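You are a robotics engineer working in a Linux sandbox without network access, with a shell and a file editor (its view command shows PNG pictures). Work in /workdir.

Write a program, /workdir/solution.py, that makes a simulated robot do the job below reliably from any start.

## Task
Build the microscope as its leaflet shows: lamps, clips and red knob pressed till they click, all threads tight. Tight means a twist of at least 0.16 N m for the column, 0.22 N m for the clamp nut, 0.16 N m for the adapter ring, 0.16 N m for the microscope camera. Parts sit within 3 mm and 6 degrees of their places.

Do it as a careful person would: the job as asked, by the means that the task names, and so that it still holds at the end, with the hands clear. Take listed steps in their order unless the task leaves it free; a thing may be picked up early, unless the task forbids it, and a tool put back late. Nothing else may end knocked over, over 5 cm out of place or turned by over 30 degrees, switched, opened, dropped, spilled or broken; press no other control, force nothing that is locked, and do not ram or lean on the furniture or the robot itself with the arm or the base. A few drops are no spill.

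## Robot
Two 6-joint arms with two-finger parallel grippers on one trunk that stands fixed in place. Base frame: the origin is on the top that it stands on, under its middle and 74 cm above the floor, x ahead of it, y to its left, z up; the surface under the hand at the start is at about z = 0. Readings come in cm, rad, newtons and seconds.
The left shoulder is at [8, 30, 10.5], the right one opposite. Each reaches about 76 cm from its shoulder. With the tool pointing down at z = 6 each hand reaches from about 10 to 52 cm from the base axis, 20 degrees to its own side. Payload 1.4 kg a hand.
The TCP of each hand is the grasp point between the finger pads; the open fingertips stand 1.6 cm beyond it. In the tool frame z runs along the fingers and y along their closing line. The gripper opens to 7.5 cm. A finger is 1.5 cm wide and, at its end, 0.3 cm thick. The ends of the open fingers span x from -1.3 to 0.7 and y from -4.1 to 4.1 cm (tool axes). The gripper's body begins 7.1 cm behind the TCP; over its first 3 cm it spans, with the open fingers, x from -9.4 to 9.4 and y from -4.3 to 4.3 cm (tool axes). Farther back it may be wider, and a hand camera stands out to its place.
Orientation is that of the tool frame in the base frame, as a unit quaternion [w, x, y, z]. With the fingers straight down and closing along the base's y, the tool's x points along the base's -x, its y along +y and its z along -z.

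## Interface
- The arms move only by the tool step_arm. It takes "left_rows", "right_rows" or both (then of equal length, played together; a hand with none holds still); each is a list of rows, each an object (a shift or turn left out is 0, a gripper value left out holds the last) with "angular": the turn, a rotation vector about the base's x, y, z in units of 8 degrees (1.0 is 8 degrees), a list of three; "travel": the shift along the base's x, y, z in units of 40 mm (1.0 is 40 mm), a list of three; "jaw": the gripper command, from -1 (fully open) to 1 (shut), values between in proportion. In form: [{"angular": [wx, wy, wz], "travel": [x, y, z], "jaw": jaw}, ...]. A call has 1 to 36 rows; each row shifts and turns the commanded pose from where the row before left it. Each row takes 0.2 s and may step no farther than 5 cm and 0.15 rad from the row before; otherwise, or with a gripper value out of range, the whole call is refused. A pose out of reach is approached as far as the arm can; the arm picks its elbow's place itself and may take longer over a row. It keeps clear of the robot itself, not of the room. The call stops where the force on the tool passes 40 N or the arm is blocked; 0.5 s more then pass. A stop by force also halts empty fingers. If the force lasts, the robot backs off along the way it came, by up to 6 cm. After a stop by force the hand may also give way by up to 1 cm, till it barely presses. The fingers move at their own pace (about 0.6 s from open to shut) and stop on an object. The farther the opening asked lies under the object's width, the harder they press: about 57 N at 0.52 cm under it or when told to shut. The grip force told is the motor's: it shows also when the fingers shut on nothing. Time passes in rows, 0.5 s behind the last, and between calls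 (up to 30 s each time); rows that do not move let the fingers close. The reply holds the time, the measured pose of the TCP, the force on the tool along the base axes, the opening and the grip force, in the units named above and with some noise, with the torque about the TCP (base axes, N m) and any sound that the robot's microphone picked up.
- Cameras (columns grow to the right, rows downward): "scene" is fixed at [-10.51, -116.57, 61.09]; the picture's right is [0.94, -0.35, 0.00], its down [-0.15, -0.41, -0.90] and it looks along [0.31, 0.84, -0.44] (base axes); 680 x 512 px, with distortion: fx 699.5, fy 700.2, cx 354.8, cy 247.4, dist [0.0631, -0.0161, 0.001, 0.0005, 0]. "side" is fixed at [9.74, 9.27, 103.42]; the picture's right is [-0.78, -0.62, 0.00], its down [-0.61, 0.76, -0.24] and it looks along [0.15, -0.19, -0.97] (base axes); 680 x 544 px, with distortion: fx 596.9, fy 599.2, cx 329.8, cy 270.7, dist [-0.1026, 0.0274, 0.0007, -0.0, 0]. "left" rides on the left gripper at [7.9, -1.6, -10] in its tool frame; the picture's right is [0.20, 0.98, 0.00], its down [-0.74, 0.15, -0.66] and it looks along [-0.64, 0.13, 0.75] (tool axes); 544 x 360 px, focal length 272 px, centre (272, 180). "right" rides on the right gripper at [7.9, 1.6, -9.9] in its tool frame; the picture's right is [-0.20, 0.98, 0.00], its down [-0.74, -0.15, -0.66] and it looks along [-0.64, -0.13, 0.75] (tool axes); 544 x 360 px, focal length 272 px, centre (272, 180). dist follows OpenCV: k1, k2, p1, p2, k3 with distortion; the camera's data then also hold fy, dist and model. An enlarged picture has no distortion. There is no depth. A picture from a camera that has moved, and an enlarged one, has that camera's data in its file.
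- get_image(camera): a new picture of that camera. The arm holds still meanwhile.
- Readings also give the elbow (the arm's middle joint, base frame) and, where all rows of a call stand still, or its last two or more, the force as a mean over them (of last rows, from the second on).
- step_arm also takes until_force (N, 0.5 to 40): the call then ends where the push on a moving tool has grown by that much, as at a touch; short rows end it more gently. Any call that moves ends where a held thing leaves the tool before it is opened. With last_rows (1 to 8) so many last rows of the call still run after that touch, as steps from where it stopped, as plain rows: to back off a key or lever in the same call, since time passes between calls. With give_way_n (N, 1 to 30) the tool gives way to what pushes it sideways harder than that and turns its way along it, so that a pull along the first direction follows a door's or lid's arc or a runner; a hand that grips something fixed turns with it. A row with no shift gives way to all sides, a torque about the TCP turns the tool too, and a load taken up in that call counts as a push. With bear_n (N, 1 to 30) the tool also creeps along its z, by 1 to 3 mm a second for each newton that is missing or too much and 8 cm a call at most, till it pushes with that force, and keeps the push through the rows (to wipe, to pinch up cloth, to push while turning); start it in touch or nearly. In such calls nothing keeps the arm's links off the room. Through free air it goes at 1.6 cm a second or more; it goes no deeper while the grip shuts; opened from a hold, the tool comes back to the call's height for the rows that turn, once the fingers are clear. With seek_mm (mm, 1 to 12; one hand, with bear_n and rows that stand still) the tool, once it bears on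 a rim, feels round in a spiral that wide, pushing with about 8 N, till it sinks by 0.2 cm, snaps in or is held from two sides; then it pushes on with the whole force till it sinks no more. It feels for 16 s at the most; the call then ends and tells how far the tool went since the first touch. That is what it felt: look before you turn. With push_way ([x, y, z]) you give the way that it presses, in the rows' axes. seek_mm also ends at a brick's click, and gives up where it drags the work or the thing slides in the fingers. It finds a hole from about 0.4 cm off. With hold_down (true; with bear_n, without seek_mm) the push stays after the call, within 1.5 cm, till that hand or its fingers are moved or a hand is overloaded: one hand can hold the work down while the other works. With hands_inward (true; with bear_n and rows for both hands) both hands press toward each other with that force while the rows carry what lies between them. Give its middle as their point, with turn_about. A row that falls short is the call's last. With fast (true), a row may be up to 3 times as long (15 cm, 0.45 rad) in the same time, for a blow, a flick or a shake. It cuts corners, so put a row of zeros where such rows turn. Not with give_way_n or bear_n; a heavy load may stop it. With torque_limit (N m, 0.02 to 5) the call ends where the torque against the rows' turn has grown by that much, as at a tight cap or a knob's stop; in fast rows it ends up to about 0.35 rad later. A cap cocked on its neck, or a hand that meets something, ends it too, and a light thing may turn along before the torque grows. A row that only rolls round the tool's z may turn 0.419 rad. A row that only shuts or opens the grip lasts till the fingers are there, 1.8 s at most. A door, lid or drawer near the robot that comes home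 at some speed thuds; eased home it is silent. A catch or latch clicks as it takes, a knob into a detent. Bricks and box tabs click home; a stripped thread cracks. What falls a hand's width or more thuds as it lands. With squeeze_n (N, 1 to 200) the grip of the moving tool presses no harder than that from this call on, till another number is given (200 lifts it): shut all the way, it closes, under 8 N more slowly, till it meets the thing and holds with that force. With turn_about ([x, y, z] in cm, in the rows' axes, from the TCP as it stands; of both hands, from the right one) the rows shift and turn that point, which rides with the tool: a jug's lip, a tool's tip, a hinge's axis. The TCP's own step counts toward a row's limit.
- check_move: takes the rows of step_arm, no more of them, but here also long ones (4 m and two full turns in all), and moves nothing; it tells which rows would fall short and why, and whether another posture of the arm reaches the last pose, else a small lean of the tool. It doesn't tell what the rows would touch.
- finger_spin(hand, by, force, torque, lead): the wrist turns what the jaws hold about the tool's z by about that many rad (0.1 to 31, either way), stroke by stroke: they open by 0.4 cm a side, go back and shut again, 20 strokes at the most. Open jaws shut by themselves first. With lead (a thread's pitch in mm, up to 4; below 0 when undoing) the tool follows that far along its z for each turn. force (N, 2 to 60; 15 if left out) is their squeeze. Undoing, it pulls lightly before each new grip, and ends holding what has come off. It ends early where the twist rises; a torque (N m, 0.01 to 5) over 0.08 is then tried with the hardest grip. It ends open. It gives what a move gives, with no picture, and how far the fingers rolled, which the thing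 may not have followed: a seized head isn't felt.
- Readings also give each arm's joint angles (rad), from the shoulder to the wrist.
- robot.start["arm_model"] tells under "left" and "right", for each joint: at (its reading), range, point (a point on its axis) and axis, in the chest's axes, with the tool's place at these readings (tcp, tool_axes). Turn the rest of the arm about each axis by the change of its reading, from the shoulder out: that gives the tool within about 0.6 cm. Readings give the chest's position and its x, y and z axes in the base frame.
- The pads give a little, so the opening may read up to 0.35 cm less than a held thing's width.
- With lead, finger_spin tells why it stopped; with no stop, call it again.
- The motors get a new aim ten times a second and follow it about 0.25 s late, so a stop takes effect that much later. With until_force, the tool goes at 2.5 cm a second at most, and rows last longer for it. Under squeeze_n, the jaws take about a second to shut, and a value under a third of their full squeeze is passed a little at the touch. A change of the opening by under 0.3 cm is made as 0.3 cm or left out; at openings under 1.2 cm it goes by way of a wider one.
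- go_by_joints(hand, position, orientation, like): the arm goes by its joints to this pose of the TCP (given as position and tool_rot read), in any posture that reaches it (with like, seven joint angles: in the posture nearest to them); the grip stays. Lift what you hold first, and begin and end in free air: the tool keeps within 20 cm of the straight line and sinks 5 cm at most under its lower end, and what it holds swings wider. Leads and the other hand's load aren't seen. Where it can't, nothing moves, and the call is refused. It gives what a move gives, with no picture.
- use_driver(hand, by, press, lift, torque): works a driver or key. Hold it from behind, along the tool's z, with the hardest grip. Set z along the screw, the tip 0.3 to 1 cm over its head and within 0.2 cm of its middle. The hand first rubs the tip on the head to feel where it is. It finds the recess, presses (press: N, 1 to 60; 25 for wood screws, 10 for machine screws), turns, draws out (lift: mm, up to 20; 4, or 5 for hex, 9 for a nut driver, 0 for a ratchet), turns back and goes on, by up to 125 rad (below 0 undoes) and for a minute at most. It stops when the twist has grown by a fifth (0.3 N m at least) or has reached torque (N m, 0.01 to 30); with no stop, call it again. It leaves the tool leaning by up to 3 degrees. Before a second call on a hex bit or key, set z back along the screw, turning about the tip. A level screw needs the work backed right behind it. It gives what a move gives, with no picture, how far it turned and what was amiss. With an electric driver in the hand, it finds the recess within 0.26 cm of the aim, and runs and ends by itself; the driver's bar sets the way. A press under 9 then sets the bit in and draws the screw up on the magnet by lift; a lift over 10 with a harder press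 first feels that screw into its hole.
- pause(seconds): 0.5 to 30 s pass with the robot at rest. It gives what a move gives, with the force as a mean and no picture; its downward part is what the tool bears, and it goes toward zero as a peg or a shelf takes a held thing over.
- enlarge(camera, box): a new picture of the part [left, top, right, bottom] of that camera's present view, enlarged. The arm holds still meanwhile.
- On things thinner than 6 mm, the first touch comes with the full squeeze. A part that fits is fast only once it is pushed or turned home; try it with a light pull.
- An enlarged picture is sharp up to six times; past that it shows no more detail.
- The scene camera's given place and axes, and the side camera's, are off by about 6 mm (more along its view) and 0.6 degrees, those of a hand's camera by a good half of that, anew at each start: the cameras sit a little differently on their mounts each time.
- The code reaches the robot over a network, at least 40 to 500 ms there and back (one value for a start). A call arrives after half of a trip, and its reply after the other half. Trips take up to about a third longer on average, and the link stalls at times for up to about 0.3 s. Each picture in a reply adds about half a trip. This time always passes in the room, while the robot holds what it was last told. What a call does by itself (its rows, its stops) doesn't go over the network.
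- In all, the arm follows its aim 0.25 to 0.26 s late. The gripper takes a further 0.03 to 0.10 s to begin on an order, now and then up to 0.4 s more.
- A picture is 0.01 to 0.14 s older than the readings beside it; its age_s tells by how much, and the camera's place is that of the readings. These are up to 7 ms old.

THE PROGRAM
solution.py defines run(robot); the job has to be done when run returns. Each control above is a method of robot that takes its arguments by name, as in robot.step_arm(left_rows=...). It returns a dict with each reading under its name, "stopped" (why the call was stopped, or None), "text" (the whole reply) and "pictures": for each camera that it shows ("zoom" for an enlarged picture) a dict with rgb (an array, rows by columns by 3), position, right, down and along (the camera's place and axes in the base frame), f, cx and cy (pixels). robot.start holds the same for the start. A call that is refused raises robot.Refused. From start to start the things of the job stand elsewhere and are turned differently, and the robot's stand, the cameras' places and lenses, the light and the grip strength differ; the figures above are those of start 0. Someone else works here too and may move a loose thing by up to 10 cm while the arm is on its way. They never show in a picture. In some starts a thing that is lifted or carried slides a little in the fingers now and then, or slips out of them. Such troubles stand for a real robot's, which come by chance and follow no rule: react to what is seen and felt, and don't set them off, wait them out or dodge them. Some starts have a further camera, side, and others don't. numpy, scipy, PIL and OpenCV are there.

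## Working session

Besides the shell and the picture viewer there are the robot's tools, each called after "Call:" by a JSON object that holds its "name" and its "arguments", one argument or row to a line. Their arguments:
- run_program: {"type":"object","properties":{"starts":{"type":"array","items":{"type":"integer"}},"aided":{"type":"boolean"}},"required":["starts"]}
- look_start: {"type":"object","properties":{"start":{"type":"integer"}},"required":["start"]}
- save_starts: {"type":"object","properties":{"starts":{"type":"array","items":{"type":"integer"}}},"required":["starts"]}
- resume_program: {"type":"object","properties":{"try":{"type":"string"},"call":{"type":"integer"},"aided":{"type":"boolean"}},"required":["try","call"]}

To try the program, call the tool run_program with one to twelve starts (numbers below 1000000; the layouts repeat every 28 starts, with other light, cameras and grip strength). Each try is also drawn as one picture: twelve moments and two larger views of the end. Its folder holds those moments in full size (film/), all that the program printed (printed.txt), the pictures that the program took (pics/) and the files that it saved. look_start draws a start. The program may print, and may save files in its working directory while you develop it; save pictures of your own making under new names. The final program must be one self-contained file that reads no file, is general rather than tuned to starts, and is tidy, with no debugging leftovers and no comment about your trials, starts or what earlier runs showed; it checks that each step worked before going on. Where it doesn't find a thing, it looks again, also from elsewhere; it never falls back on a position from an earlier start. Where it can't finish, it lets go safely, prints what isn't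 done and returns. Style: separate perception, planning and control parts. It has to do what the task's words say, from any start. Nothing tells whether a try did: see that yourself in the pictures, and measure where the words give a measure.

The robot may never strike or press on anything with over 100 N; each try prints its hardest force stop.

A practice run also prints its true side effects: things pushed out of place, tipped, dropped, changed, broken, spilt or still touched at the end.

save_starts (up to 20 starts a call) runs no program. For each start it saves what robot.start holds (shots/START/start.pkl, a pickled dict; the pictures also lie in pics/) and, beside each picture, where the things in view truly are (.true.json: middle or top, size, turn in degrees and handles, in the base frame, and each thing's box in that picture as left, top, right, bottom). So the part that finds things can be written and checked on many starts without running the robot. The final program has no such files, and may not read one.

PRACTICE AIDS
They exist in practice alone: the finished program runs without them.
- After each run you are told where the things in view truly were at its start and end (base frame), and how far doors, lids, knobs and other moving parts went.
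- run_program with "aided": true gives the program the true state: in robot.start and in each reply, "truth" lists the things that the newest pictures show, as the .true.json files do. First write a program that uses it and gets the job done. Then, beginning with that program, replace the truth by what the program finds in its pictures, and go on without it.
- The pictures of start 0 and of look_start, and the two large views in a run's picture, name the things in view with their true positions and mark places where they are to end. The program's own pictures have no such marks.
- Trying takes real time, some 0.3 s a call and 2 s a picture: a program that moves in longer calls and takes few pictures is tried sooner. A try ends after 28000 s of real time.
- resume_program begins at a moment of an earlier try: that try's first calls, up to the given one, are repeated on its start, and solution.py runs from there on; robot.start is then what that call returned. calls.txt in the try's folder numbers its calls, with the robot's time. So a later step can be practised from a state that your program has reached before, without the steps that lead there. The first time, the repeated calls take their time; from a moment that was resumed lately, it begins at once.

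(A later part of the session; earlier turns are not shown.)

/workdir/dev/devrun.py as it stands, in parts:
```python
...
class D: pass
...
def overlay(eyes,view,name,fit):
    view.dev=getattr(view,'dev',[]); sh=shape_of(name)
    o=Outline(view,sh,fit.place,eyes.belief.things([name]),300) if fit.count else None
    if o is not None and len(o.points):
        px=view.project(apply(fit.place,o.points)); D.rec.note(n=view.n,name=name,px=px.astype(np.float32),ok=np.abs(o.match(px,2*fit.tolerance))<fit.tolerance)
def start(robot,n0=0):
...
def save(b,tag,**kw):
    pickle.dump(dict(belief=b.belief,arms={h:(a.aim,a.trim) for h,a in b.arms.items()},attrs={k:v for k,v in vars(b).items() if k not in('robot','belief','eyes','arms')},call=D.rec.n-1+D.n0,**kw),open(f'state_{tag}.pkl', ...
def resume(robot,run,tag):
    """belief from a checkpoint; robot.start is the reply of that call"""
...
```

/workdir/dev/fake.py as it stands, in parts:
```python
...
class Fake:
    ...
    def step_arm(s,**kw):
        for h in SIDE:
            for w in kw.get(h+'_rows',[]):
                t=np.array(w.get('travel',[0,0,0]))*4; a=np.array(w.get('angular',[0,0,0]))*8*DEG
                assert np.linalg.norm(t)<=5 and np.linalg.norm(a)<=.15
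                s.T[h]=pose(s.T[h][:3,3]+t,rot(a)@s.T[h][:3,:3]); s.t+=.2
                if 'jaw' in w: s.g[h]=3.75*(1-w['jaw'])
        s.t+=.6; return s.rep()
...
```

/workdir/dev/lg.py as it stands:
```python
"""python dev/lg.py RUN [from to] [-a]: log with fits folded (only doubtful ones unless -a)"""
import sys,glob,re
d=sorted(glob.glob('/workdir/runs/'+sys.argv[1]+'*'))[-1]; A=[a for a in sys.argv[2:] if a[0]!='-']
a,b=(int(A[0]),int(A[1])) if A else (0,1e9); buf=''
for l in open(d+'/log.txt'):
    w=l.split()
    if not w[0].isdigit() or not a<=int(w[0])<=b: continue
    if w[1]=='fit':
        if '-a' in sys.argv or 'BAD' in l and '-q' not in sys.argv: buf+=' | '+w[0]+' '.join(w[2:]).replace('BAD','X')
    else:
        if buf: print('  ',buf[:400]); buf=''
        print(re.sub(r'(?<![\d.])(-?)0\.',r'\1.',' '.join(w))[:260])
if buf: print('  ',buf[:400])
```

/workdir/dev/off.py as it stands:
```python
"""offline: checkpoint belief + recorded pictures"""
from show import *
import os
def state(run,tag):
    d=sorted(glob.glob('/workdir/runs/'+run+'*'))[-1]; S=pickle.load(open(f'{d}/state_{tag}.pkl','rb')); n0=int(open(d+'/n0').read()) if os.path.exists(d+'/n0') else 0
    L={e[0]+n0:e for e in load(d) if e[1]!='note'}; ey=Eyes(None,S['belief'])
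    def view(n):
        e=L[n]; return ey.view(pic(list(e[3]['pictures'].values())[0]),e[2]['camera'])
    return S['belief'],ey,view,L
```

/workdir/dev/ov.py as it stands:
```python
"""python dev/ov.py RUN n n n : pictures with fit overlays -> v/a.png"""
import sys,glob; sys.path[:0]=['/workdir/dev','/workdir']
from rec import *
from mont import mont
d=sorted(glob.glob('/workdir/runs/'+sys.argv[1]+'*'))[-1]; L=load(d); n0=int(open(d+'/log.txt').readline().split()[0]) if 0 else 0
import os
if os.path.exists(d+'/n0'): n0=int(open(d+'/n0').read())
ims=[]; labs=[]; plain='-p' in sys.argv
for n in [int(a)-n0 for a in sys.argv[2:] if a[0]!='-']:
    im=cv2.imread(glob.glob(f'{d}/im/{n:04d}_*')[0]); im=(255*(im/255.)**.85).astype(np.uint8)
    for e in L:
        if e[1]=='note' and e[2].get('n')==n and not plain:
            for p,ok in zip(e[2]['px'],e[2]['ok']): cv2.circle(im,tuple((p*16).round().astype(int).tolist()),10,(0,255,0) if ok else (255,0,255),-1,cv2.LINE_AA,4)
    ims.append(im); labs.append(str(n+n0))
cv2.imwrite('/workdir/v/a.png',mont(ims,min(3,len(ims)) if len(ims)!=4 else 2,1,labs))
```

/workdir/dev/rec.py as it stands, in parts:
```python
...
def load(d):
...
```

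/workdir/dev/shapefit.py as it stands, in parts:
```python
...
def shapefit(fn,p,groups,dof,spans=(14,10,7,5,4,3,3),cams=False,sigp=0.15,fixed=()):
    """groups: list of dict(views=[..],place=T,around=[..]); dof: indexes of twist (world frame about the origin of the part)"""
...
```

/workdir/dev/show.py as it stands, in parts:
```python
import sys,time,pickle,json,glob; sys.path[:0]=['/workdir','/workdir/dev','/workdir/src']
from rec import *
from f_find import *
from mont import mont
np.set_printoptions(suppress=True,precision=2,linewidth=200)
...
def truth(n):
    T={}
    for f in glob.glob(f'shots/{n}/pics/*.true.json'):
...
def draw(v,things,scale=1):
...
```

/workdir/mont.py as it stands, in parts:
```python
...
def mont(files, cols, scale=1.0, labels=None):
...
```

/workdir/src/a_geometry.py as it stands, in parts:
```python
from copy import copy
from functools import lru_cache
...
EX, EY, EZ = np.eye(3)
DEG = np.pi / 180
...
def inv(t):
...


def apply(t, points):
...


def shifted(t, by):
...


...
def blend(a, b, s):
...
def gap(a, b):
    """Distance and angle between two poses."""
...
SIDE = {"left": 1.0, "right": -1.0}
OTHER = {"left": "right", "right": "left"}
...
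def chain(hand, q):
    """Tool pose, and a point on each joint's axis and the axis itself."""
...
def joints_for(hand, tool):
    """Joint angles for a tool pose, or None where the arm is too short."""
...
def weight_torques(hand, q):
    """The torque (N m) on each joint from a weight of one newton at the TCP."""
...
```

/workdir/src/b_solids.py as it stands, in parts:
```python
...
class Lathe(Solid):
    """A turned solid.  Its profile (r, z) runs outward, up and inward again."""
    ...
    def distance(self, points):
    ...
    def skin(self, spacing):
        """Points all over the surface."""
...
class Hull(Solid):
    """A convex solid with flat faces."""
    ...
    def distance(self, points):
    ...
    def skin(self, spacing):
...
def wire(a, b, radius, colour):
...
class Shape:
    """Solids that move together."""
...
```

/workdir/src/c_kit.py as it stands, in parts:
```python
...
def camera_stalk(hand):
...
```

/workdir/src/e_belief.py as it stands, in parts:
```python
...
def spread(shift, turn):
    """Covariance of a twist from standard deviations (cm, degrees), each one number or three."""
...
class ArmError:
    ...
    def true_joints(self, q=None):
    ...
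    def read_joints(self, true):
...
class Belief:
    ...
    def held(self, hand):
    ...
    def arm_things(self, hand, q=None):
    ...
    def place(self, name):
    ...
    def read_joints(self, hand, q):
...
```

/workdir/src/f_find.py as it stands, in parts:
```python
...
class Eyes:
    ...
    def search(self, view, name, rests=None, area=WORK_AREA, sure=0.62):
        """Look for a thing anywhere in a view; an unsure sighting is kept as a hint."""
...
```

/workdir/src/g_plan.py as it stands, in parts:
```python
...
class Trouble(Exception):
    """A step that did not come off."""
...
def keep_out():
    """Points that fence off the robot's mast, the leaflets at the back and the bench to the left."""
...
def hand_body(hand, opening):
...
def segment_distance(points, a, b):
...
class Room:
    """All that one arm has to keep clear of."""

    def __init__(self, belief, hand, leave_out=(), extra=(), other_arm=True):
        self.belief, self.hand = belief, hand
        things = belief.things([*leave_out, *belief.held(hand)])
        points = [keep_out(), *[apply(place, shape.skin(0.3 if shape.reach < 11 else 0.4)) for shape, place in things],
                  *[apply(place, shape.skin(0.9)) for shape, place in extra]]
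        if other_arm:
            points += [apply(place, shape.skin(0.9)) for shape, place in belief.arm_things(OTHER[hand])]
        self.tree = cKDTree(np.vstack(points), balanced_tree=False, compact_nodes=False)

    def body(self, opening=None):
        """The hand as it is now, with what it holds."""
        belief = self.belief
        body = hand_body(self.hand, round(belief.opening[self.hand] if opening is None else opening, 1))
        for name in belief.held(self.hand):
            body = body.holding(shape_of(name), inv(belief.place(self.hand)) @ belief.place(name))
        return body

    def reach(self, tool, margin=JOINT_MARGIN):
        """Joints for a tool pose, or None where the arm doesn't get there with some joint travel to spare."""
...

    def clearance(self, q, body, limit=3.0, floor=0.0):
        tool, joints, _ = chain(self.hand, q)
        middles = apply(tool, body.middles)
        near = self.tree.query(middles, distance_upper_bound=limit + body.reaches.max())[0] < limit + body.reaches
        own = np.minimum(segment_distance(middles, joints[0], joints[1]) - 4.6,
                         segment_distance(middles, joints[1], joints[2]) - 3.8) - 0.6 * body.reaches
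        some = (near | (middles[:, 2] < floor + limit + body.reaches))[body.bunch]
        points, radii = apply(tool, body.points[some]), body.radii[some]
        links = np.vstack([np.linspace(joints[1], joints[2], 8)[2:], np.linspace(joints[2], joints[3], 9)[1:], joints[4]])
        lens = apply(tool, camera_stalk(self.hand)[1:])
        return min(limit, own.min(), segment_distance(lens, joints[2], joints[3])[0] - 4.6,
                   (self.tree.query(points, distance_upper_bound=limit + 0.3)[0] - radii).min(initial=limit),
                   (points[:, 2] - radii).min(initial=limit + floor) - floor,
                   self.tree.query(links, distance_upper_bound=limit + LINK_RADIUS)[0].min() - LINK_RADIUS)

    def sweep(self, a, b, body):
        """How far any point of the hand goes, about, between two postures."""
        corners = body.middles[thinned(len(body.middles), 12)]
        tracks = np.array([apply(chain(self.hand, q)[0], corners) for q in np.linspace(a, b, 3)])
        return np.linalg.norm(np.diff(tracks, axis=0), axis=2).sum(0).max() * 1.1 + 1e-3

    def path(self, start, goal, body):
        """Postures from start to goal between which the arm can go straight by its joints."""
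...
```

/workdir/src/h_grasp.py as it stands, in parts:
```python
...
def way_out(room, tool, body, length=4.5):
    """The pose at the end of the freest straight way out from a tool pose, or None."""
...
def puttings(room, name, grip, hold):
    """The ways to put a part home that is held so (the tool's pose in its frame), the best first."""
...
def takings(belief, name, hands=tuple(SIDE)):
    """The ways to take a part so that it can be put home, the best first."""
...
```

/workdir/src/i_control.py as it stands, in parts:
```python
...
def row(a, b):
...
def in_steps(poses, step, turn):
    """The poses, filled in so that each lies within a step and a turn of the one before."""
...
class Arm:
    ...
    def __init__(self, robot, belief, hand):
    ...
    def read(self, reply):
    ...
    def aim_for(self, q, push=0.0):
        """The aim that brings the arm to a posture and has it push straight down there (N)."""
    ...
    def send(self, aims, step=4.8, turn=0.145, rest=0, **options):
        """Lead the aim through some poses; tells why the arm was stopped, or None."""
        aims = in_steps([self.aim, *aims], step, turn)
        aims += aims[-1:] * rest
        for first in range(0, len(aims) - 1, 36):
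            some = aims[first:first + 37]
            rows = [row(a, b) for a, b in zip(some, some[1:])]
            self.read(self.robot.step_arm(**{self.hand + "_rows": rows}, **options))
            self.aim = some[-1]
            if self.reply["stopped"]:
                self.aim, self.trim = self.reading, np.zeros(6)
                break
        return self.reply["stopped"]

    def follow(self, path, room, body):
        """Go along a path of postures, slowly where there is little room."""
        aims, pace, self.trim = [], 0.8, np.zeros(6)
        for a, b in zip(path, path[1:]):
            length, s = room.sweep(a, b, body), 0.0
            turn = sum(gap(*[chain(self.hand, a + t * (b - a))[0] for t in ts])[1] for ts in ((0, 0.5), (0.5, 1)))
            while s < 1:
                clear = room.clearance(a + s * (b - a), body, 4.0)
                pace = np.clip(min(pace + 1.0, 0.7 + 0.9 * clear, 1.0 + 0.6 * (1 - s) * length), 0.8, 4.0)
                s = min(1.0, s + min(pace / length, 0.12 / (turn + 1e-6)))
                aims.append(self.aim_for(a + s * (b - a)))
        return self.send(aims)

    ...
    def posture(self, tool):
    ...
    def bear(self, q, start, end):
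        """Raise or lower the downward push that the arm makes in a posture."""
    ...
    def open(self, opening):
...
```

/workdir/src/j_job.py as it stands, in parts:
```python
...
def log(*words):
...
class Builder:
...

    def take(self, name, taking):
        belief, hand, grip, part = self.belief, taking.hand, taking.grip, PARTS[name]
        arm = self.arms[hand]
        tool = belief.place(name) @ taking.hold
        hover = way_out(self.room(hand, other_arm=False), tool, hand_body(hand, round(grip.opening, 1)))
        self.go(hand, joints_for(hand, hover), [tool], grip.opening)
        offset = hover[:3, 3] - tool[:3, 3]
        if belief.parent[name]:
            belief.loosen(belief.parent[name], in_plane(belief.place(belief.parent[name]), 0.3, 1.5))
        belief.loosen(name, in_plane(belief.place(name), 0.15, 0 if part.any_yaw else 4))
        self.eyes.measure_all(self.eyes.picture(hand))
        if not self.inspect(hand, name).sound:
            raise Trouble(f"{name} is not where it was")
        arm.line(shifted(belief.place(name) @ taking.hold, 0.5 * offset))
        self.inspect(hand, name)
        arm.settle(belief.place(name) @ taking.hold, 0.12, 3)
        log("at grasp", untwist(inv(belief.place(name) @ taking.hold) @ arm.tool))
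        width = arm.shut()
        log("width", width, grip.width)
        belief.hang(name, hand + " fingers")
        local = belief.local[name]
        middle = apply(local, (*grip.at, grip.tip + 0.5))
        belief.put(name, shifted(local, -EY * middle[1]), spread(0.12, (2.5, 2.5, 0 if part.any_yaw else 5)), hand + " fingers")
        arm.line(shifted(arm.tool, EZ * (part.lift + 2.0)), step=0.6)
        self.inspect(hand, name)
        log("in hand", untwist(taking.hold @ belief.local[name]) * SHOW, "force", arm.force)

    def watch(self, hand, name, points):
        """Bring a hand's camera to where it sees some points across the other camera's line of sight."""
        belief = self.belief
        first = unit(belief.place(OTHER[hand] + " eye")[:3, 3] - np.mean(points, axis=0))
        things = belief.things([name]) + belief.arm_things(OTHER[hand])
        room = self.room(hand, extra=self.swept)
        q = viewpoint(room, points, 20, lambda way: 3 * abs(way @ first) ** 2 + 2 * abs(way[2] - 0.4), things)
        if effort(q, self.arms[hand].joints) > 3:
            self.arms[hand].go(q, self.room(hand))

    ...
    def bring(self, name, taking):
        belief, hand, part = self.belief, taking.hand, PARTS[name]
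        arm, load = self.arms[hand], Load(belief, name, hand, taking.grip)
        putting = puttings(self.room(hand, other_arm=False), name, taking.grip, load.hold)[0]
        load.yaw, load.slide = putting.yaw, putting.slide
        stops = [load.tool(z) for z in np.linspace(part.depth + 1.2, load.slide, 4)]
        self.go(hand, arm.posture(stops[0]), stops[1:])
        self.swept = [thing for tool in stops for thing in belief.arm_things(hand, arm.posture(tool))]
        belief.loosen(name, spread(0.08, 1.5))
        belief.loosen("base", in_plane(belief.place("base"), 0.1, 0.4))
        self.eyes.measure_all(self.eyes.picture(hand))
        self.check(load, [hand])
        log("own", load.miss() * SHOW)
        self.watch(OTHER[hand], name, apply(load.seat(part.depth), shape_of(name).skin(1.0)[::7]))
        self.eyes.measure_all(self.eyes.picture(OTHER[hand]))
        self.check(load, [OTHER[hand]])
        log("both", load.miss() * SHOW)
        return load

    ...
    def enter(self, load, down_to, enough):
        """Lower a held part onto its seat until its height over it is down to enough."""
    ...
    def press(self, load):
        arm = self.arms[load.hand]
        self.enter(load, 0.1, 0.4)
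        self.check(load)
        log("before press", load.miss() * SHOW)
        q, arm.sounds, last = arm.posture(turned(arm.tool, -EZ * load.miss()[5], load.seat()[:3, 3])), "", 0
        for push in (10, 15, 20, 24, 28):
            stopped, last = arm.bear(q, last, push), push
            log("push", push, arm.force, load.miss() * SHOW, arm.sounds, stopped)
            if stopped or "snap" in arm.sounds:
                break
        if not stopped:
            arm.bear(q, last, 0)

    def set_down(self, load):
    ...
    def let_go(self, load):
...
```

```bash
cd /workdir; python - <<'E'
import sys; sys.path[:0]=['dev','src']
from rec import *
from a_geometry import *
np.set_printoptions(suppress=True,precision=3,linewidth=200)
L={e[0]+18:e for e in load('runs/015_start0') if e[1]!='note'}
for n in (40,43,44):
    r=L[n][3]; print(n,r['stopped'],r['left_joint angles'],[l for l in r['text'].split('\n') if not l.startswith(('left_','right_','chest'))],[k for k in r if not k.startswith(('left_','right_'))])
print(L[43][2]['left_rows'][:4])
q=np.delete(L[40][3]['left_joint angles'],2); print(weight_torques('left',q)*10/[80,80,80,10,10,10])
print([j['range'] for j in L[18][3].get('arm_model',{}).get('left',{}).get('joints',[])])
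E
```

```text
40 None [1.066, 0.894, 0.0, 0.82, 1.25, 1.738, 0.859] ['time: 77.0', "left joints allow a turn about the tool's z of: [0.873, -1.047]"] ['stopped', 'text', 'time', "left joints allow a turn about the tool's z of", 'chest position', 'chest axes', 'pictures']
43 None [1.068, 0.906, 0.0, 0.81, 1.257, 1.742, 0.859] ['time: 78.9', 'left hand out of reach, approached as far as the arm can: row 4 (row 4: the arm would meet the other arm; short by 0.8 cm and 0.017 rad)', "left joints allow a turn about the tool's z of: [0.0, -1.047]"] ['stopped', 'text', 'time', 'left hand out of reach, approached as far as the arm can', "left joints allow a turn about the tool's z of", 'chest position', 'chest axes', 'pictures']
44 None [1.068, 0.906, 0.0, 0.81, 1.257, 1.742, 0.859] ['time: 79.7', 'left hand out of reach, approached as far as the arm can: row 1 (row 1: the arm would meet the other arm; short by 0.7 cm and 0.017 rad)', "left joints allow a turn about the tool's z of: [0.0, -1.047]"] ['stopped', 'text', 'time', 'left hand out of reach, approached as far as the arm can', "left joints allow a turn about the tool's z of", 'chest position', 'chest axes', 'pictures']
[{'travel': [-0.01330140348550124, 0.07680092458369003, -0.15227591339262325], 'angular': [0.14687070809218442, 0.02295823924542179, 0.023322885612856586]}, {'travel': [-0.0323606382646453, 0.06190032868656026, -0.18009912211610501], 'angular': [0.1295104746509516, 0.06848346974102502, 0.0002971098192419131]}, {'travel': [-0.03375395292324512, 0.06442198886294026, -0.1782157192894127], 'angular': [0.12951317333425863, 0.0684786640451252, 0.00024198117453495265]}, {'travel': [-0.035125967131019564, 0.06690509893439556, -0.17628468797623853], 'angular': [0.12951532633087456, 0.06847484592965537, 0.0001867513859756031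]}]
[ 0.     0.059  0.033  0.015  0.005 -0.001]
[]
```

```bash
cd /workdir; python - <<'E'
import sys; sys.path[:0]=['dev','src']
from off import *
from g_plan import *
B,ey,view,L=state('015','knob')
r=L[43][3]
for h in SIDE: B.read_joints(h,np.delete(r[h+'_joint angles'],2)); B.opening[h]=r[h+'_finger_gap']; B.errors[h].x[:]=0
q=B.errors['left'].q+weight_torques('left',B.errors['left'].q)*5/[80,80,80,10,10,10]
A=B.arm_things('left',q); Bt=B.arm_things('right')
for i,(s,p) in enumerate(A):
    print(i,[round(s2.distance(p2,apply(p,s.skin(.5)),20),1) for s2,p2 in Bt])
E
```

```text
0 [np.float64(2.6), np.float64(8.7), np.float64(15.7), np.float64(19.9), np.float64(19.3), 20, np.float64(15.7)]
1 [np.float64(1.3), np.float64(3.4), np.float64(13.6), np.float64(18.1), np.float64(18.0), np.float64(13.5), np.float64(13.2)]
2 [np.float64(5.2), np.float64(6.0), np.float64(16.2), np.float64(14.5), np.float64(14.6), np.float64(17.8), np.float64(15.2)]
3 [20, 20, 20, 20, 20, 20, 20]
4 [20, 20, 20, 20, 20, 20, 20]
5 [np.float64(8.2), np.float64(7.3), np.float64(17.0), 20, 20, np.float64(12.4), np.float64(12.5)]
6 [np.float64(5.1), np.float64(2.8), np.float64(13.7), 20, 20, np.float64(13.0), np.float64(12.3)]
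```

```bash
cd /workdir
python - <<'E'
s=open('src/g_plan.py').read()
a=s.index("    def __init__(self, belief, hand, leave_out"); b=s.index("    def body(self")
s=s[:a]+'''    def __init__(self, belief, hand, leave_out=(), extra=(), other_arm=True, swept=(), apart=1.5):
        self.belief, self.hand = belief, hand
        things = belief.things([*leave_out, *belief.held(hand)])
        points = [keep_out(), *[apply(place, shape.skin(0.3 if shape.reach < 11 else 0.4)) for shape, place in things],
                  *[apply(place, shape.skin(0.9)) for shape, place in extra]]
        self.trees = [(cKDTree(np.vstack(points), balanced_tree=False, compact_nodes=False), 0.0)]
        if other_arm:
            points = [apply(place, shape.skin(1.3)) for shape, place in [*belief.arm_things(OTHER[hand]), *swept]]
            self.trees.append((cKDTree(np.vstack(points), balanced_tree=False, compact_nodes=False), apart))

'''+s[b:]
a=s.index("    def clearance(self"); b=s.index("    def sweep(self")
s=s[:a]+'''    def clearance(self, q, body, limit=3.0):
        tool, joints, _ = chain(self.hand, q)
        middles, points = apply(tool, body.middles), apply(tool, body.points)
        own = np.minimum(segment_distance(middles, joints[0], joints[1]) - 4.6,
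                         segment_distance(middles, joints[1], joints[2]) - 3.8) - 0.6 * body.reaches
        links = np.vstack([np.linspace(joints[1], joints[2], 8)[2:], np.linspace(joints[2], joints[3], 9)[1:], joints[4]])
        lens = apply(tool, camera_stalk(self.hand)[1:])
        least = min(limit, own.min(), segment_distance(lens, joints[2], joints[3])[0] - 4.6, (points[:, 2] - body.radii).min())
        for tree, apart in self.trees:
            def distances(spots, radii):
                return tree.query(spots, distance_upper_bound=max(least + apart, 0) + np.max(radii))[0] - radii - apart

            near = (distances(middles, body.reaches) < least)[body.bunch]
            least = min(least, distances(links, LINK_RADIUS).min())
            if near.any():
                least = min(least, distances(points[near], body.radii[near]).min())
        return least

'''+s[b:]
open('src/g_plan.py','w').write(s)
s=open('src/j_job.py').read()
s=s.replace("room = self.room(hand, extra=self.swept)","room = self.room(hand, swept=self.swept, apart=4.0)")
s=s.replace('''        self.swept = [thing for tool in stops for thing in belief.arm_things(hand, arm.posture(tool))]
''','''        stops += [shifted(stops[-1], -5 * EZ)] * (part.joint == "click")
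        self.swept = [thing for tool in stops for thing in belief.arm_things(hand, arm.posture(tool))]
''')
open('src/j_job.py','w').write(s)
s=open('src/i_control.py').read()
a=s.index("        aims = in_steps([self.aim"); b=s.index("    def follow(")
s=s[:a]+'''        aims = in_steps([self.aim, *aims], step, turn)
        aims += aims[-1:] * rest
        for first in range(0, len(aims) - 1, 36):
            some = aims[first:first + 37]
            rows = [row(a, b) for a, b in zip(some, some[1:])]
            self.read(self.robot.step_arm(**{self.hand + "_rows": rows}, **options))
            self.aim = some[-1]
            if self.reply["stopped"]:
                self.aim, self.trim = self.reading, np.zeros(6)
                return self.reply["stopped"]
            short = re.search(r"out of reach.*?row (\\d+): (.*?); short by ([\\d.]+) cm and ([\\d.]+) rad", self.reply["text"])
            if short:
                last, asked = some[int(short[1]) - 1:int(short[1]) + 1]
                distance, angle = gap(last, asked)
                self.aim = blend(asked, last, min(1, (float(short[3]) + 20 * float(short[4])) / (distance + 20 * angle + 1e-6)))
                return short[2]
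        return None

'''+s[b:]
open('src/i_control.py','w').write(s)
s=open('src/a_geometry.py').read()
s=s.replace("from copy import copy","import re\nfrom copy import copy")
open('src/a_geometry.py','w').write(s)
s=open('src/j_job.py').read()
s=s.replace('''        if not stopped:
            arm.bear(q, last, 0)
''','''        arm.send([arm.aim_for(q)], step=1.0, rest=2)
''')
open('src/j_job.py','w').write(s)
s=open('dev/devrun.py').read()
s+='''def guard(b,f):
    try: f()
    except Exception as e:
        save(b,'crash'); tb=traceback.extract_tb(e.__traceback__); print('CRASH',D.rec.n-1+D.n0,repr(e),[f'{os.path.basename(t.filename)[:1]}:{t.name}:{t.lineno}' for t in tb[1:]])
'''
open('dev/devrun.py','w').write(s)
E
cat > solution.py <<'E'
import sys; sys.path.insert(0,'/workdir/dev')
from devrun import *
def run(robot):
    robot,b,B,S=resume(robot,'011','survey')
    def main():
      for name in ('knob','plate','clip 1','clip 2','lamp 1','lamp 2','column'):
        t=takings(B,name)[0]; log('TAKE',name,t.hand,t.lean/DEG,t.heading/DEG); b.take(name,t); load=b.bring(name,t)
        if name=='column': save(b,'column',load=load,t=t); break
        (b.press if load.part.joint=='click' else b.set_down)(load); b.let_go(load); save(b,name)
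    guard(b,main)
E
python - <<'E'
import sys; sys.path[:0]=['dev','src']
from off import *
from j_job import *
B,ey,view,L=state('015','knob'); name='plate'; t=takings(B,name)[0]
for n in sorted(L):
  for h in SIDE:
    r=L[n][3]
    if h+'_joint angles' in r and n>52: B.read_joints(h,np.delete(r[h+'_joint angles'],2)); B.opening[h]=r[h+'_finger_gap']
B.put(name,inv(t.hold),spread(.1,1),'right fingers')
room=Room(B,'right'); p=puttings(room,name,t.grip,t.hold)[0]; g=joints_for('right',shifted(p.tool,EZ*1.5)); body=room.body(); s=B.errors['right'].true_joints()
print(s,g,room.clearance(s,body),room.clearance(g,body),p.slide)
for z in (1,2,3,5): print(z,[room.clearance(joints_for('right',shifted(chain('right',q)[0],EZ*z)),body) for q in(s,g)])
t0=time.time(); print(room.path(s,g,body),time.time()-t0)
E
```

```text
Traceback (most recent call last):
  File "<stdin>", line 10, in <module>
IndexError: list index out of range
```

Call:
{"name": "resume_program", "arguments": {
  "try": "011_start0",
  "call": 18
}}

```text
start 0: the program ran to its end; ended at 283 s after 178 calls; force stops 0; side effects: none; picture: runs/016_start0/film.png
truly, at the start (base frame, cm): microscope base middle [37.6, -6.6, 2.0], turned -84.0 degrees; stage plate middle [25.7, -41.9, 1.8], turned -75.0 degrees; collar middle [12.3, 4.8, 0.6], turned -98.0 degrees; lamp bracket middle [28.3, 8.7, 1.0], turned -92.0 degrees; ring light middle [44.2, -21.2, 1.1], turned -75.0 degrees; spacer tube middle [22.8, 17.0, 2.3], turned -99.0 degrees; focus arm middle [30.8, -21.0, 2.0], turned -89.0 degrees; screen bracket middle [45.6, 17.5, 0.9], turned -104.0 degrees; brass washer middle [25.2, -33.6, 1.7], turned -75.0 degrees; zoom lens middle [34.6, 21.3, 4.8], turned -89.0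 degrees; small monitor middle [40.9, -39.0, 4.4], turned -75.0 degrees; stage clip middle [34.0, -40.3, 1.9], turned -75.0 degrees; spot lamp middle [31.1, -31.0, 4.4], turned -75.0 degrees; stage clip middle [35.1, -44.7, 1.9], turned -75.0 degrees; spot lamp middle [32.3, -35.6, 4.4], turned -75.0 degrees; dimmer knob middle [32.1, 15.3, 0.9], turned -65.0 degrees
truly, at the end (base frame, cm): microscope base middle [37.6, -6.6, 2.0], turned -84.0 degrees; stage plate middle [35.1, -6.8, 2.3], turned 47.0 degrees; collar middle [12.3, 4.8, 0.6], turned -98.0 degrees; lamp bracket middle [28.3, 8.7, 1.0], turned -92.0 degrees; ring light middle [44.2, -21.2, 1.1], turned -75.0 degrees; spacer tube middle [22.8, 17.0, 2.3], turned -99.0 degrees; focus arm middle [30.8, -21.0, 2.0], turned -89.0 degrees; screen bracket middle [45.6, 17.5, 0.9], turned -104.0 degrees; brass washer middle [25.2, -33.6, 1.7], turned -75.0 degrees; zoom lens middle [34.6, 21.3, 4.8], turned -89.0 degrees; small monitor middle [40.9, -39.0, 4.4], turned -75.0 degrees; stage clip middle [37.3, -4.4, 3.1], turned -84.0 degrees; spot lamp middle [40.0, -0.5, 5.6], turned -85.0 degrees; stage clip middle [37.8, -8.7, 3.1], turned -84.0 degrees; spot lamp middle [32.2, -35.6, 4.4], turned -76.0 degrees; dimmer knob middle [29.7, -13.2, 3.2], turned 9.0 degrees
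CRASH 196 TypeError("'NoneType' object is not subscriptable") ['s:main:7', 'j:take:104', 'a:joints_for:153']
```

```bash
cd /workdir; python dev/lg.py 016
```

```text
18 TAKE knob left 14.00 276.00
    | 21l screen bracket 149 0.62/2.0 X
26 at grasp [-.01 .01 .03 -. -. . ]
27 width 2.09 2.22
29 in hand [ .04 -.14 .11 -.25 -.1 .04] force [-.3 .5 . ]
    | 32l monitor 70 0.67/0.9 X | 32l lamp 1 19 1.00/0.7 X | 32l ring light 24 1.00/1.0 X
33 own [ .12 -.11 1.71 -.06 .16 -.26]
    | 35r spacer 15 1.00/0.4 X
36 both [ .08 .05 1.83 .12 -.32 -.26]
40 aligned [-.01 .06 1.37 -.14 -.07 -.1 ]
41 lowered [-.04 . .9 -.65 .26 -.06] [ 4.4 -6.4 4.6]
42 nudged [ .03 .09 .12 -.12 -.18 .16] [-.61 2.2 2.27]
44 before press [ . .04 .18 -.28 -. .14]
45 push 10 [ .59 -1.46 10.2 ] [ .08 .09 .07 -.64 -.19 .21] None
46 push 15 [ .17 -.72 14.3 ] [ .08 .08 -.01 -.35 -.46 .21] None
47 push 20 [-.56 1.01 17.76] [ .09 .06 -.18 -.2 -.46 .26] heard: snap None
49 opened heard: snap
52 END knob [ . .03 .03 -.15 .07 . ]
52 SAVED knob
52 TAKE plate right 14.00 48.00
62 at grasp [ .05 -.03 .04 . . . ]
63 width 5.86 5.98
65 in hand [ .14 .13 -.05 .42 -.4 .27] force [ .2 1.1 -.2]
    | 68r plate 165 0.57/0.9 X
69 own [ .31 -.22 1.93 -1.06 -.08 .09]
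    | 71l lamp 2 23 0.83/0.1 X | 71l plate 61 0.61/0.7 X | 71l clip 1 13 0.62/0.0 X
72 both [ .25 -.27 2. -1.06 -.04 .07]
77 aligned [ .05 .02 .6 -.07 .06 .01]
78 lowered [ .08 .01 .53 -.05 .08 -.1 ] [1.7 1. 3.2]
79 nudged [ .12 -.03 .6 -.01 -.42 -.37] [.1 .34 6.93]
    | 81l knob 55 0.55/0.8 X | 81l plate 300 0.55/1.8 X
82 aligned [-.01 .02 .61 .14 -.19 -.33]
83 lowered [ .1 .04 .55 .24 -.36 -.43] [ 2.3 -.7 4.8]
84 nudged [ .02 .01 .5 .13 -.2 -.56] [-.01 -1.36 6.72]
85 down .30 [ .02 . .52 .08 -.3 -.62] [ 1.09 -.37 2.27]
86 opened
    | 88l knob 48 0.44/1.0 X
89 END plate [-.03 .07 .01 .1 -.17 . ]
89 SAVED plate
89 TAKE clip 1 right 21.00 54.00
97 at grasp [ .04 .06 -.03 . . -. ]
98 width .96 1.14
100 in hand [-.1 -.09 .09 -1.12 -4.09 .09] force [ .1 .9 -.7]
    | 103r column 82 0.68/1.1 X
104 own [-.35 -.05 2.2 -.53 -.19 .46]
    | 106l tray 23 0.78/0.4 X | 106l clip 1 17 0.65/0.7 X
107 both [-.27 .02 2.09 .62 -.75 1.2 ]
112 aligned [-.01 -. 1.05 -.2 -.3 .14]
113 lowered [-.01 . .36 -.02 -.2 .24] [-.2 -.2 .7]
115 before press [ .02 .02 .37 .06 -.53 .21]
116 push 10 [-.43 -.05 8.57] [ .06 -.06 .03 -.24 -.65 -.06] None
117 push 15 [ .59 1.06 14.29] [ .15 -.04 .04 -.41 -.79 -.01] None
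118 push 20 [-1.02 -.12 18.75] [ .18 -.16 -.01 -1. -1.02 .01] None
119 push 24 [ .74 1.53 21.89] [ .23 -.34 -.24 -1.41 -1.12 .26] heard: snap None
121 opened heard: snap
124 END clip 1 [ .04 -.04 -.06 .07 -1.47 .42]
124 SAVED clip 1
124 TAKE clip 2 right 14.00 90.00
134 at grasp [-. .11 .17 -. . -. ]
135 width .96 1.14
137 in hand [-.01 .07 .19 1.02 .5 .85] force [-.5 .6 -.2]
140 own [-.14 .2 2.06 -.56 .14 .19]
    | 142l lamp 1 35 0.69/0.2 X | 142l clip 1 53 0.62/0.5 X | 143l clip 1 270 0.53/1.8 X
143 both [-.15 .09 2.11 -.92 .53 .16]
    | 145l clip 1 300 0.47/2.3 X
149 aligned [-.07 -.05 1.15 -.13 -.16 -.05]
150 lowered [-.06 -.03 .4 .12 -.06 .07] [ .6 .4 -.3]
151 nudged [ .03 -.06 .05 .01 -.08 -.17] [.39 .45 4.12]
    | 152l clip 1 300 0.43/2.0 X
153 before press [ . -. .07 -.09 -.27 -.22]
154 push 10 [-.04 .27 8.65] [ .02 .05 -. .21 -.25 -.24] heard: snap None
156 opened heard: snap
159 END clip 2 [ .01 -. .01 -.39 .19 -.11]
159 SAVED clip 2
159 TAKE lamp 1 right 35.00 84.00
    | 162r clip 2 18 0.83/0.4 X
169 at grasp [ .09 -.07 .06 -. . . ]
170 width 1.39 1.50
172 in hand [ .03 .17 .05 .03 -.38 -2. ] force [-.4 .9 -.9]
    | 175r screen bracket 241 0.63/1.9 X
176 own [-.03 .32 2.36 -.38 .28 .15]
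    | 178l tray 14 0.93/1.0 X | 178l column 18 0.56/0.2 X | 178l lamp 1 20 0.50/0.3 X | 178l ring light 23 0.87/0.4 X | 178l clip 2 17 0.76/0.1 X | 179l clip 1 166 0.54/2.9 X | 179l lamp 1 86 0.26/0.6 X
179 both [-.03 .32 2.36 -.43 .26 .1 ]
    | 181l lamp 1 87 0.26/1.2 X
184 aligned [-.01 .07 1.62 .4 .26 .03]
185 lowered [-.19 .12 .98 .8 .58 .15] [. .2 .7]
186 nudged [ .02 .07 .07 .4 -.13 -.13] [ .99 -.17 1.55]
    | 188r base 300 0.55/2.1 X | 188r plate 22 0.68/0.6 X
188 before press [-.04 -.04 .02 .25 -.14 -.09]
189 push 10 [.37 .04 7.71] [ .04 -.08 -.03 .45 -.11 -.14] None
190 push 15 [ 1.22 .88 13.35] [ .18 -.21 -.17 .04 -.51 -.17] None
191 push 20 [ .76 -.17 17.6 ] [ .2 -.26 -.34 -.05 -.85 -.16] heard: snap None
193 opened heard: snap
196 END lamp 1 [ .01 .02 -.06 -.06 -.1 .02]
196 SAVED lamp 1
196 TAKE lamp 2 right 7.00 72.00
196 SAVED crash
```

```bash
cd /workdir; python - <<'E'
s=open('src/j_job.py').read()
s=s.replace('''    def take(self, name, taking):
        belief, hand, grip, part = self.belief, taking.hand, taking.grip, PARTS[name]
        arm = self.arms[hand]
        tool = belief.place(name) @ taking.hold
        hover = way_out(self.room(hand, other_arm=False), tool, hand_body(hand, round(grip.opening, 1)))
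''','''    def take(self, name, choices):
        belief, part = self.belief, PARTS[name]
        for taking in choices[:25]:
            hand, grip, tool = taking.hand, taking.grip, belief.place(name) @ taking.hold
            hover = way_out(self.room(hand, other_arm=False), tool, hand_body(hand, round(grip.opening, 1)))
            if hover is not None:
                break
        else:
            raise Trouble(f"no way to take the {name}")
        arm = self.arms[hand]
        log("TAKE", name, hand, taking.lean / DEG, taking.heading / DEG, grip.tip, grip.at, taking.cost)
''').replace('''"force", arm.force)
''','''"force", arm.force)
        return taking
''')
open('src/j_job.py','w').write(s)
E
cat > solution.py <<'E'
import sys; sys.path.insert(0,'/workdir/dev')
from devrun import *
def run(robot):
    robot,b,B,S=resume(robot,'016','lamp 1')
    def main():
      for name in ('lamp 2','column'):
        t=b.take(name,takings(B,name)); load=b.bring(name,t)
        if name=='column': b.enter(load,0.5,1.3); save(b,'column',load=load,t=t); break
        (b.press if load.part.joint=='click' else b.set_down)(load); b.let_go(load); save(b,name)
    guard(b,main)
E
```

```text
(no output)
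```

Call:
{"name": "resume_program", "arguments": {
  "try": "016_start0",
  "call": 196
}}

```text
start 0: the program ran to its end; ended at 372 s after 80 calls; force stops 0; side effects: scope column is still touched; picture: runs/017_start0/film.png
truly, at the start (base frame, cm): microscope base middle [37.6, -6.6, 2.0], turned -84.0 degrees; stage plate middle [25.7, -41.9, 1.8], turned -75.0 degrees; collar middle [12.3, 4.8, 0.6], turned -98.0 degrees; lamp bracket middle [28.3, 8.7, 1.0], turned -92.0 degrees; ring light middle [44.2, -21.2, 1.1], turned -75.0 degrees; spacer tube middle [22.8, 17.0, 2.3], turned -99.0 degrees; focus arm middle [30.8, -21.0, 2.0], turned -89.0 degrees; screen bracket middle [45.6, 17.5, 0.9], turned -104.0 degrees; brass washer middle [25.2, -33.6, 1.7], turned -75.0 degrees; zoom lens middle [34.6, 21.3, 4.8], turned -89.0 degrees; small monitor middle [40.9, -39.0, 4.4], turned -75.0 degrees; stage clip middle [34.0, -40.3, 1.9], turned -75.0 degrees; spot lamp middle [31.1, -31.0, 4.4], turned -75.0 degrees; stage clip middle [35.1, -44.7, 1.9], turned -75.0 degrees; spot lamp middle [32.3, -35.6, 4.4], turned -75.0 degrees; dimmer knob middle [32.1, 15.3, 0.9], turned -65.0 degrees
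truly, at the end (base frame, cm): microscope base middle [37.6, -6.6, 2.0], turned -84.0 degrees; stage plate middle [35.2, -6.8, 2.3], turned 49.0 degrees; collar middle [12.3, 4.8, 0.6], turned -98.0 degrees; lamp bracket middle [28.3, 8.7, 1.0], turned -92.0 degrees; ring light middle [44.2, -21.2, 1.1], turned -75.0 degrees; spacer tube middle [22.8, 17.0, 2.3], turned -99.0 degrees; focus arm middle [30.8, -21.0, 2.0], turned -89.0 degrees; screen bracket middle [45.6, 17.5, 0.9], turned -104.0 degrees; brass washer middle [25.0, -33.7, 1.7], turned -75.0 degrees; zoom lens middle [34.6, 21.3, 4.8], turned -89.0 degrees; small monitor middle [40.8, -38.9, 4.4], turned -75.0 degrees; stage clip middle [37.3, -4.4, 3.1], turned -84.0 degrees; spot lamp middle [39.9, -0.5, 5.7], turned -85.0 degrees; stage clip middle [37.8, -8.8, 3.2], turned -84.0 degrees; spot lamp middle [41.2, -11.9, 5.6], turned -89.0 degrees; dimmer knob middle [29.7, -13.2, 3.2], turned 9.0 degrees
```

```bash
cd /workdir; python dev/lg.py 017
```

```text
196 TAKE lamp 2 right 14.00 72.00 .95 (0, 0) 1.34
205 at grasp [ .11 -.03 .04 . . .01]
206 width 1.37 1.50
208 in hand [ .09 .21 .07 -.42 -1.48 -9.81] force [ .1 .1 -1.5]
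    | 210r lamp 2 133 0.65/0.4 X
211 own [ .02 .29 2.48 -. -.3 -.04]
    | 213l column 14 0.86/0.1 X | 213l lamp 1 114 0.46/0.9 X | 213l lamp 2 33 0.61/1.0 X | 213l clip 2 19 0.79/0.1 X | 214l lamp 1 281 0.51/1.5 X | 214l clip 2 60 0.37/0.3 X
214 both [ . .21 2.5 .03 -.26 -.07]
    | 216l lamp 1 283 0.52/1.4 X | 216l clip 2 63 0.41/0.4 X
220 aligned [-.18 .07 1.56 .23 .24 .33]
    | 221l lamp 1 298 0.51/1.8 X | 221l clip 2 68 0.34/0.9 X
225 aligned [-.06 .07 1.73 .13 .13 .08]
226 lowered [-.13 .26 .95 .68 .32 .07] [-1.4 .1 1.9]
227 nudged [-.1 .23 .87 .81 .31 .05] [-.6 -.2 5.55]
    | 229l lamp 1 287 0.53/1.8 X | 229l clip 2 70 0.40/0.5 X
233 aligned [ . .03 1.45 -.06 .1 -.15]
234 lowered [ .07 .13 .78 .34 .18 -.28] [ .7 -.1 -.3]
235 nudged [ .08 .02 .06 -.17 .07 -.26] [.28 .33 1.26]
    | 236l lamp 1 300 0.46/2.0 X | 236l clip 2 84 0.37/0.9 X | 237r clip 2 36 0.22/0.6 X | 237r lamp 2 264 0.52/0.5 X
237 before press [ .03 .01 .1 -.13 .14 -.25]
238 push 10 [.04 .31 7.82] [ .14 .01 .07 -.36 .27 -.31] None
239 push 15 [-.1 .5 12.8] [ .14 .01 .03 -.26 .3 -.31] None
240 push 20 [-.05 .87 16.97] [ .23 -.05 -.13 -.54 -.11 -.33] heard: snap None
242 opened heard: snap
    | 244l lamp 1 300 0.46/2.6 X | 244l clip 2 92 0.45/0.4 X
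245 END lamp 2 [ .05 . -.04 -.05 -.05 -4.49]
245 SAVED lamp 2
245 TAKE column right 35.00 72.00 13 (0, 0) .86
255 at grasp [ .03 -.07 .01 . . . ]
256 width 1.92 2.00
258 in hand [-.04 -.06 -.07 .18 -.04 -.12] force [-1.1 -.1 -3.5]
261 own [-.04 -.45 2.33 -2.19 -.42 .33]
    | 263l tray 30 0.50/0.6 X | 263l monitor 23 0.70/0.6 X
264 both [-.09 -.39 2.32 -1.8 -.56 .2 ]
    | 266l lamp 1 41 0.24/0.5 X | 266l lamp 2 95 0.25/1.2 X | 267r lamp 2 14 0.00/0.5 X
270 aligned [-.08 -.13 1.35 -.82 -.31 .05]
    | 271l lamp 1 39 0.18/0.5 X | 271l lamp 2 97 0.33/1.4 X | 272r lamp 2 14 0.00/0.3 X
275 aligned [ .06 -.05 1.66 -.57 -.5 -.03]
276 lowered [-.11 -.17 .55 -.66 -.04 -.3 ] [2.4 1.3 .1]
276 SAVED column
```

```bash
cd /workdir; sed -i 's/D.rec.note(n=view.n,name=name,/D.rec.note(n=view.n,name=name,camera=view.camera,place=fit.place,share=fit.share,tools={h:(eyes.belief.place(h+" fingers"),eyes.belief.opening[h]) for h in SIDE},/' dev/devrun.py; python dev/ov.py 017 208 236 237 244 245 271
```

```text
(no output)
```

View /workdir/v/a.png

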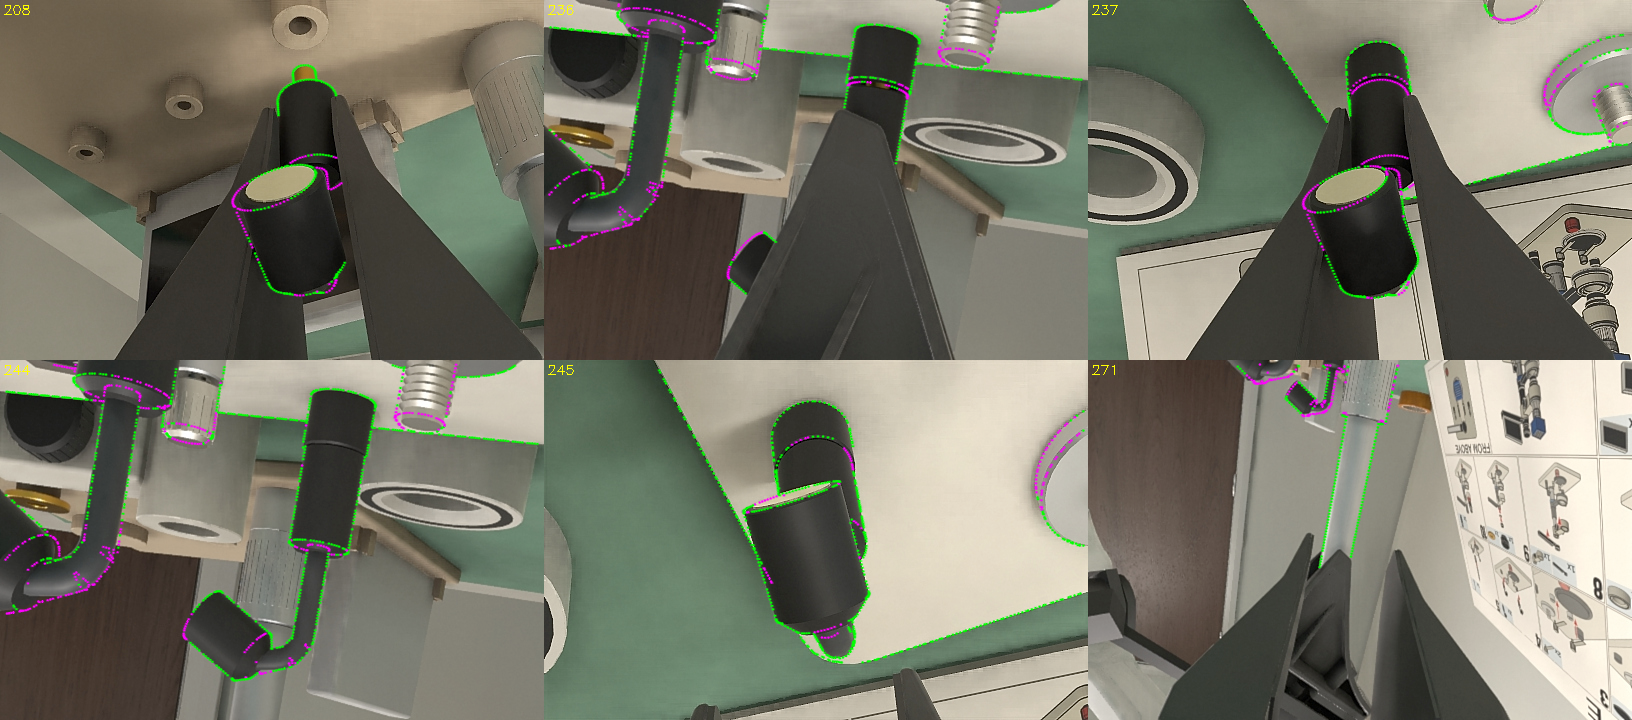

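```bash
cd /workdir; cat > t8.py <<'E'
import sys; sys.path.insert(0,'dev')
from shapefit import *
def group(run,tag,name,ns):
    B,ey,view,L=state(run,tag); V=[]
    for n in ns:
        v=view(n); v.told=v.camera; v.prior=[400,400,400,1e5,1e5,1e5]; V.append(v)
    return dict(views=V,place=B.place(name),around=B.things([name]))
def lamp(p):
    d=lambda k,v: p.setdefault(k,v); nr=d('nr',.27); a=(0,0,d('z1',4.65)); b=(0,d('y2',-.28),d('z2',5.05)); c=(0,d('y3',-1.04),d('z3',5.34)); R=d('R',.75); H=d('H',1.95)
    return Shape(rod(d('r',.75),(0,d('h',2.32)),BLACK,bevel=d('b',.1)),rod(.3,(-1,0),BRASS),rod(nr,(p['h'],a[2]),BLACK),wire(a,b,nr,BLACK),wire(b,c,nr,BLACK),
      Lathe([(0,0),(d('r0',.45),0),(R,d('c',.3)),(R,H),(d('f',.62),H),(0,H)],BLACK,c,rot(EX*d('ang',2.096)),paint={4:WHITE}))
def clip(p):
    d=lambda k,v: p.setdefault(k,v)
    return Shape(rod(d('r',.57),(0,d('h',1.25)),STEEL,bevel=d('b',.13)),rod(.2,(-.7,0),STEEL),
      Hull([(x,y,z+dz) for x in(-d('w',.36),p['w']) for y,z in((-.4,d('z0',.16)),(d('L',-4.22),d('z1',-.17))) for dz in(-.01,0)],STEEL))
G=[group('017','lamp 2','lamp 2',(244,245)),group('016','lamp 1','lamp 1',(195,196)),group('017','lamp 2','lamp 1',(244,))]
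sh=shapefit(lamp,{},G,[5],spans=(6,5,4,3,3,2.5),cams=True); ims=[draw(v,[(sh,g['place'])]) for g in G[:2] for v in g['views']][:3]
G=[group('016','clip 1','clip 1',(123,124)),group('016','clip 2','clip 2',(158,159)),group('016','clip 2','clip 1',(158,159))]
sh=shapefit(clip,{},G,[5],spans=(6,5,4,3,3,2.5),cams=True); ims+=[draw(v,[(sh,g['place'])]) for g in G[:2] for v in g['views']][:3]
cv2.imwrite('v/a.png',mont(ims,3))
E
python t8.py
```

```text
lamp inl 0.78 nr=0.26 z1=4.61 y2=-0.30 z2=5.02 y3=-1.00 z3=5.31 R=0.74 H=1.98 r=0.74 h=2.40 b=0.14 r0=0.45 c=0.29 f=0.60 ang=2.09
clip inl 0.81 r=0.58 h=1.24 b=0.09 w=0.36 z0=0.14 L=-4.18 z1=-0.15
```

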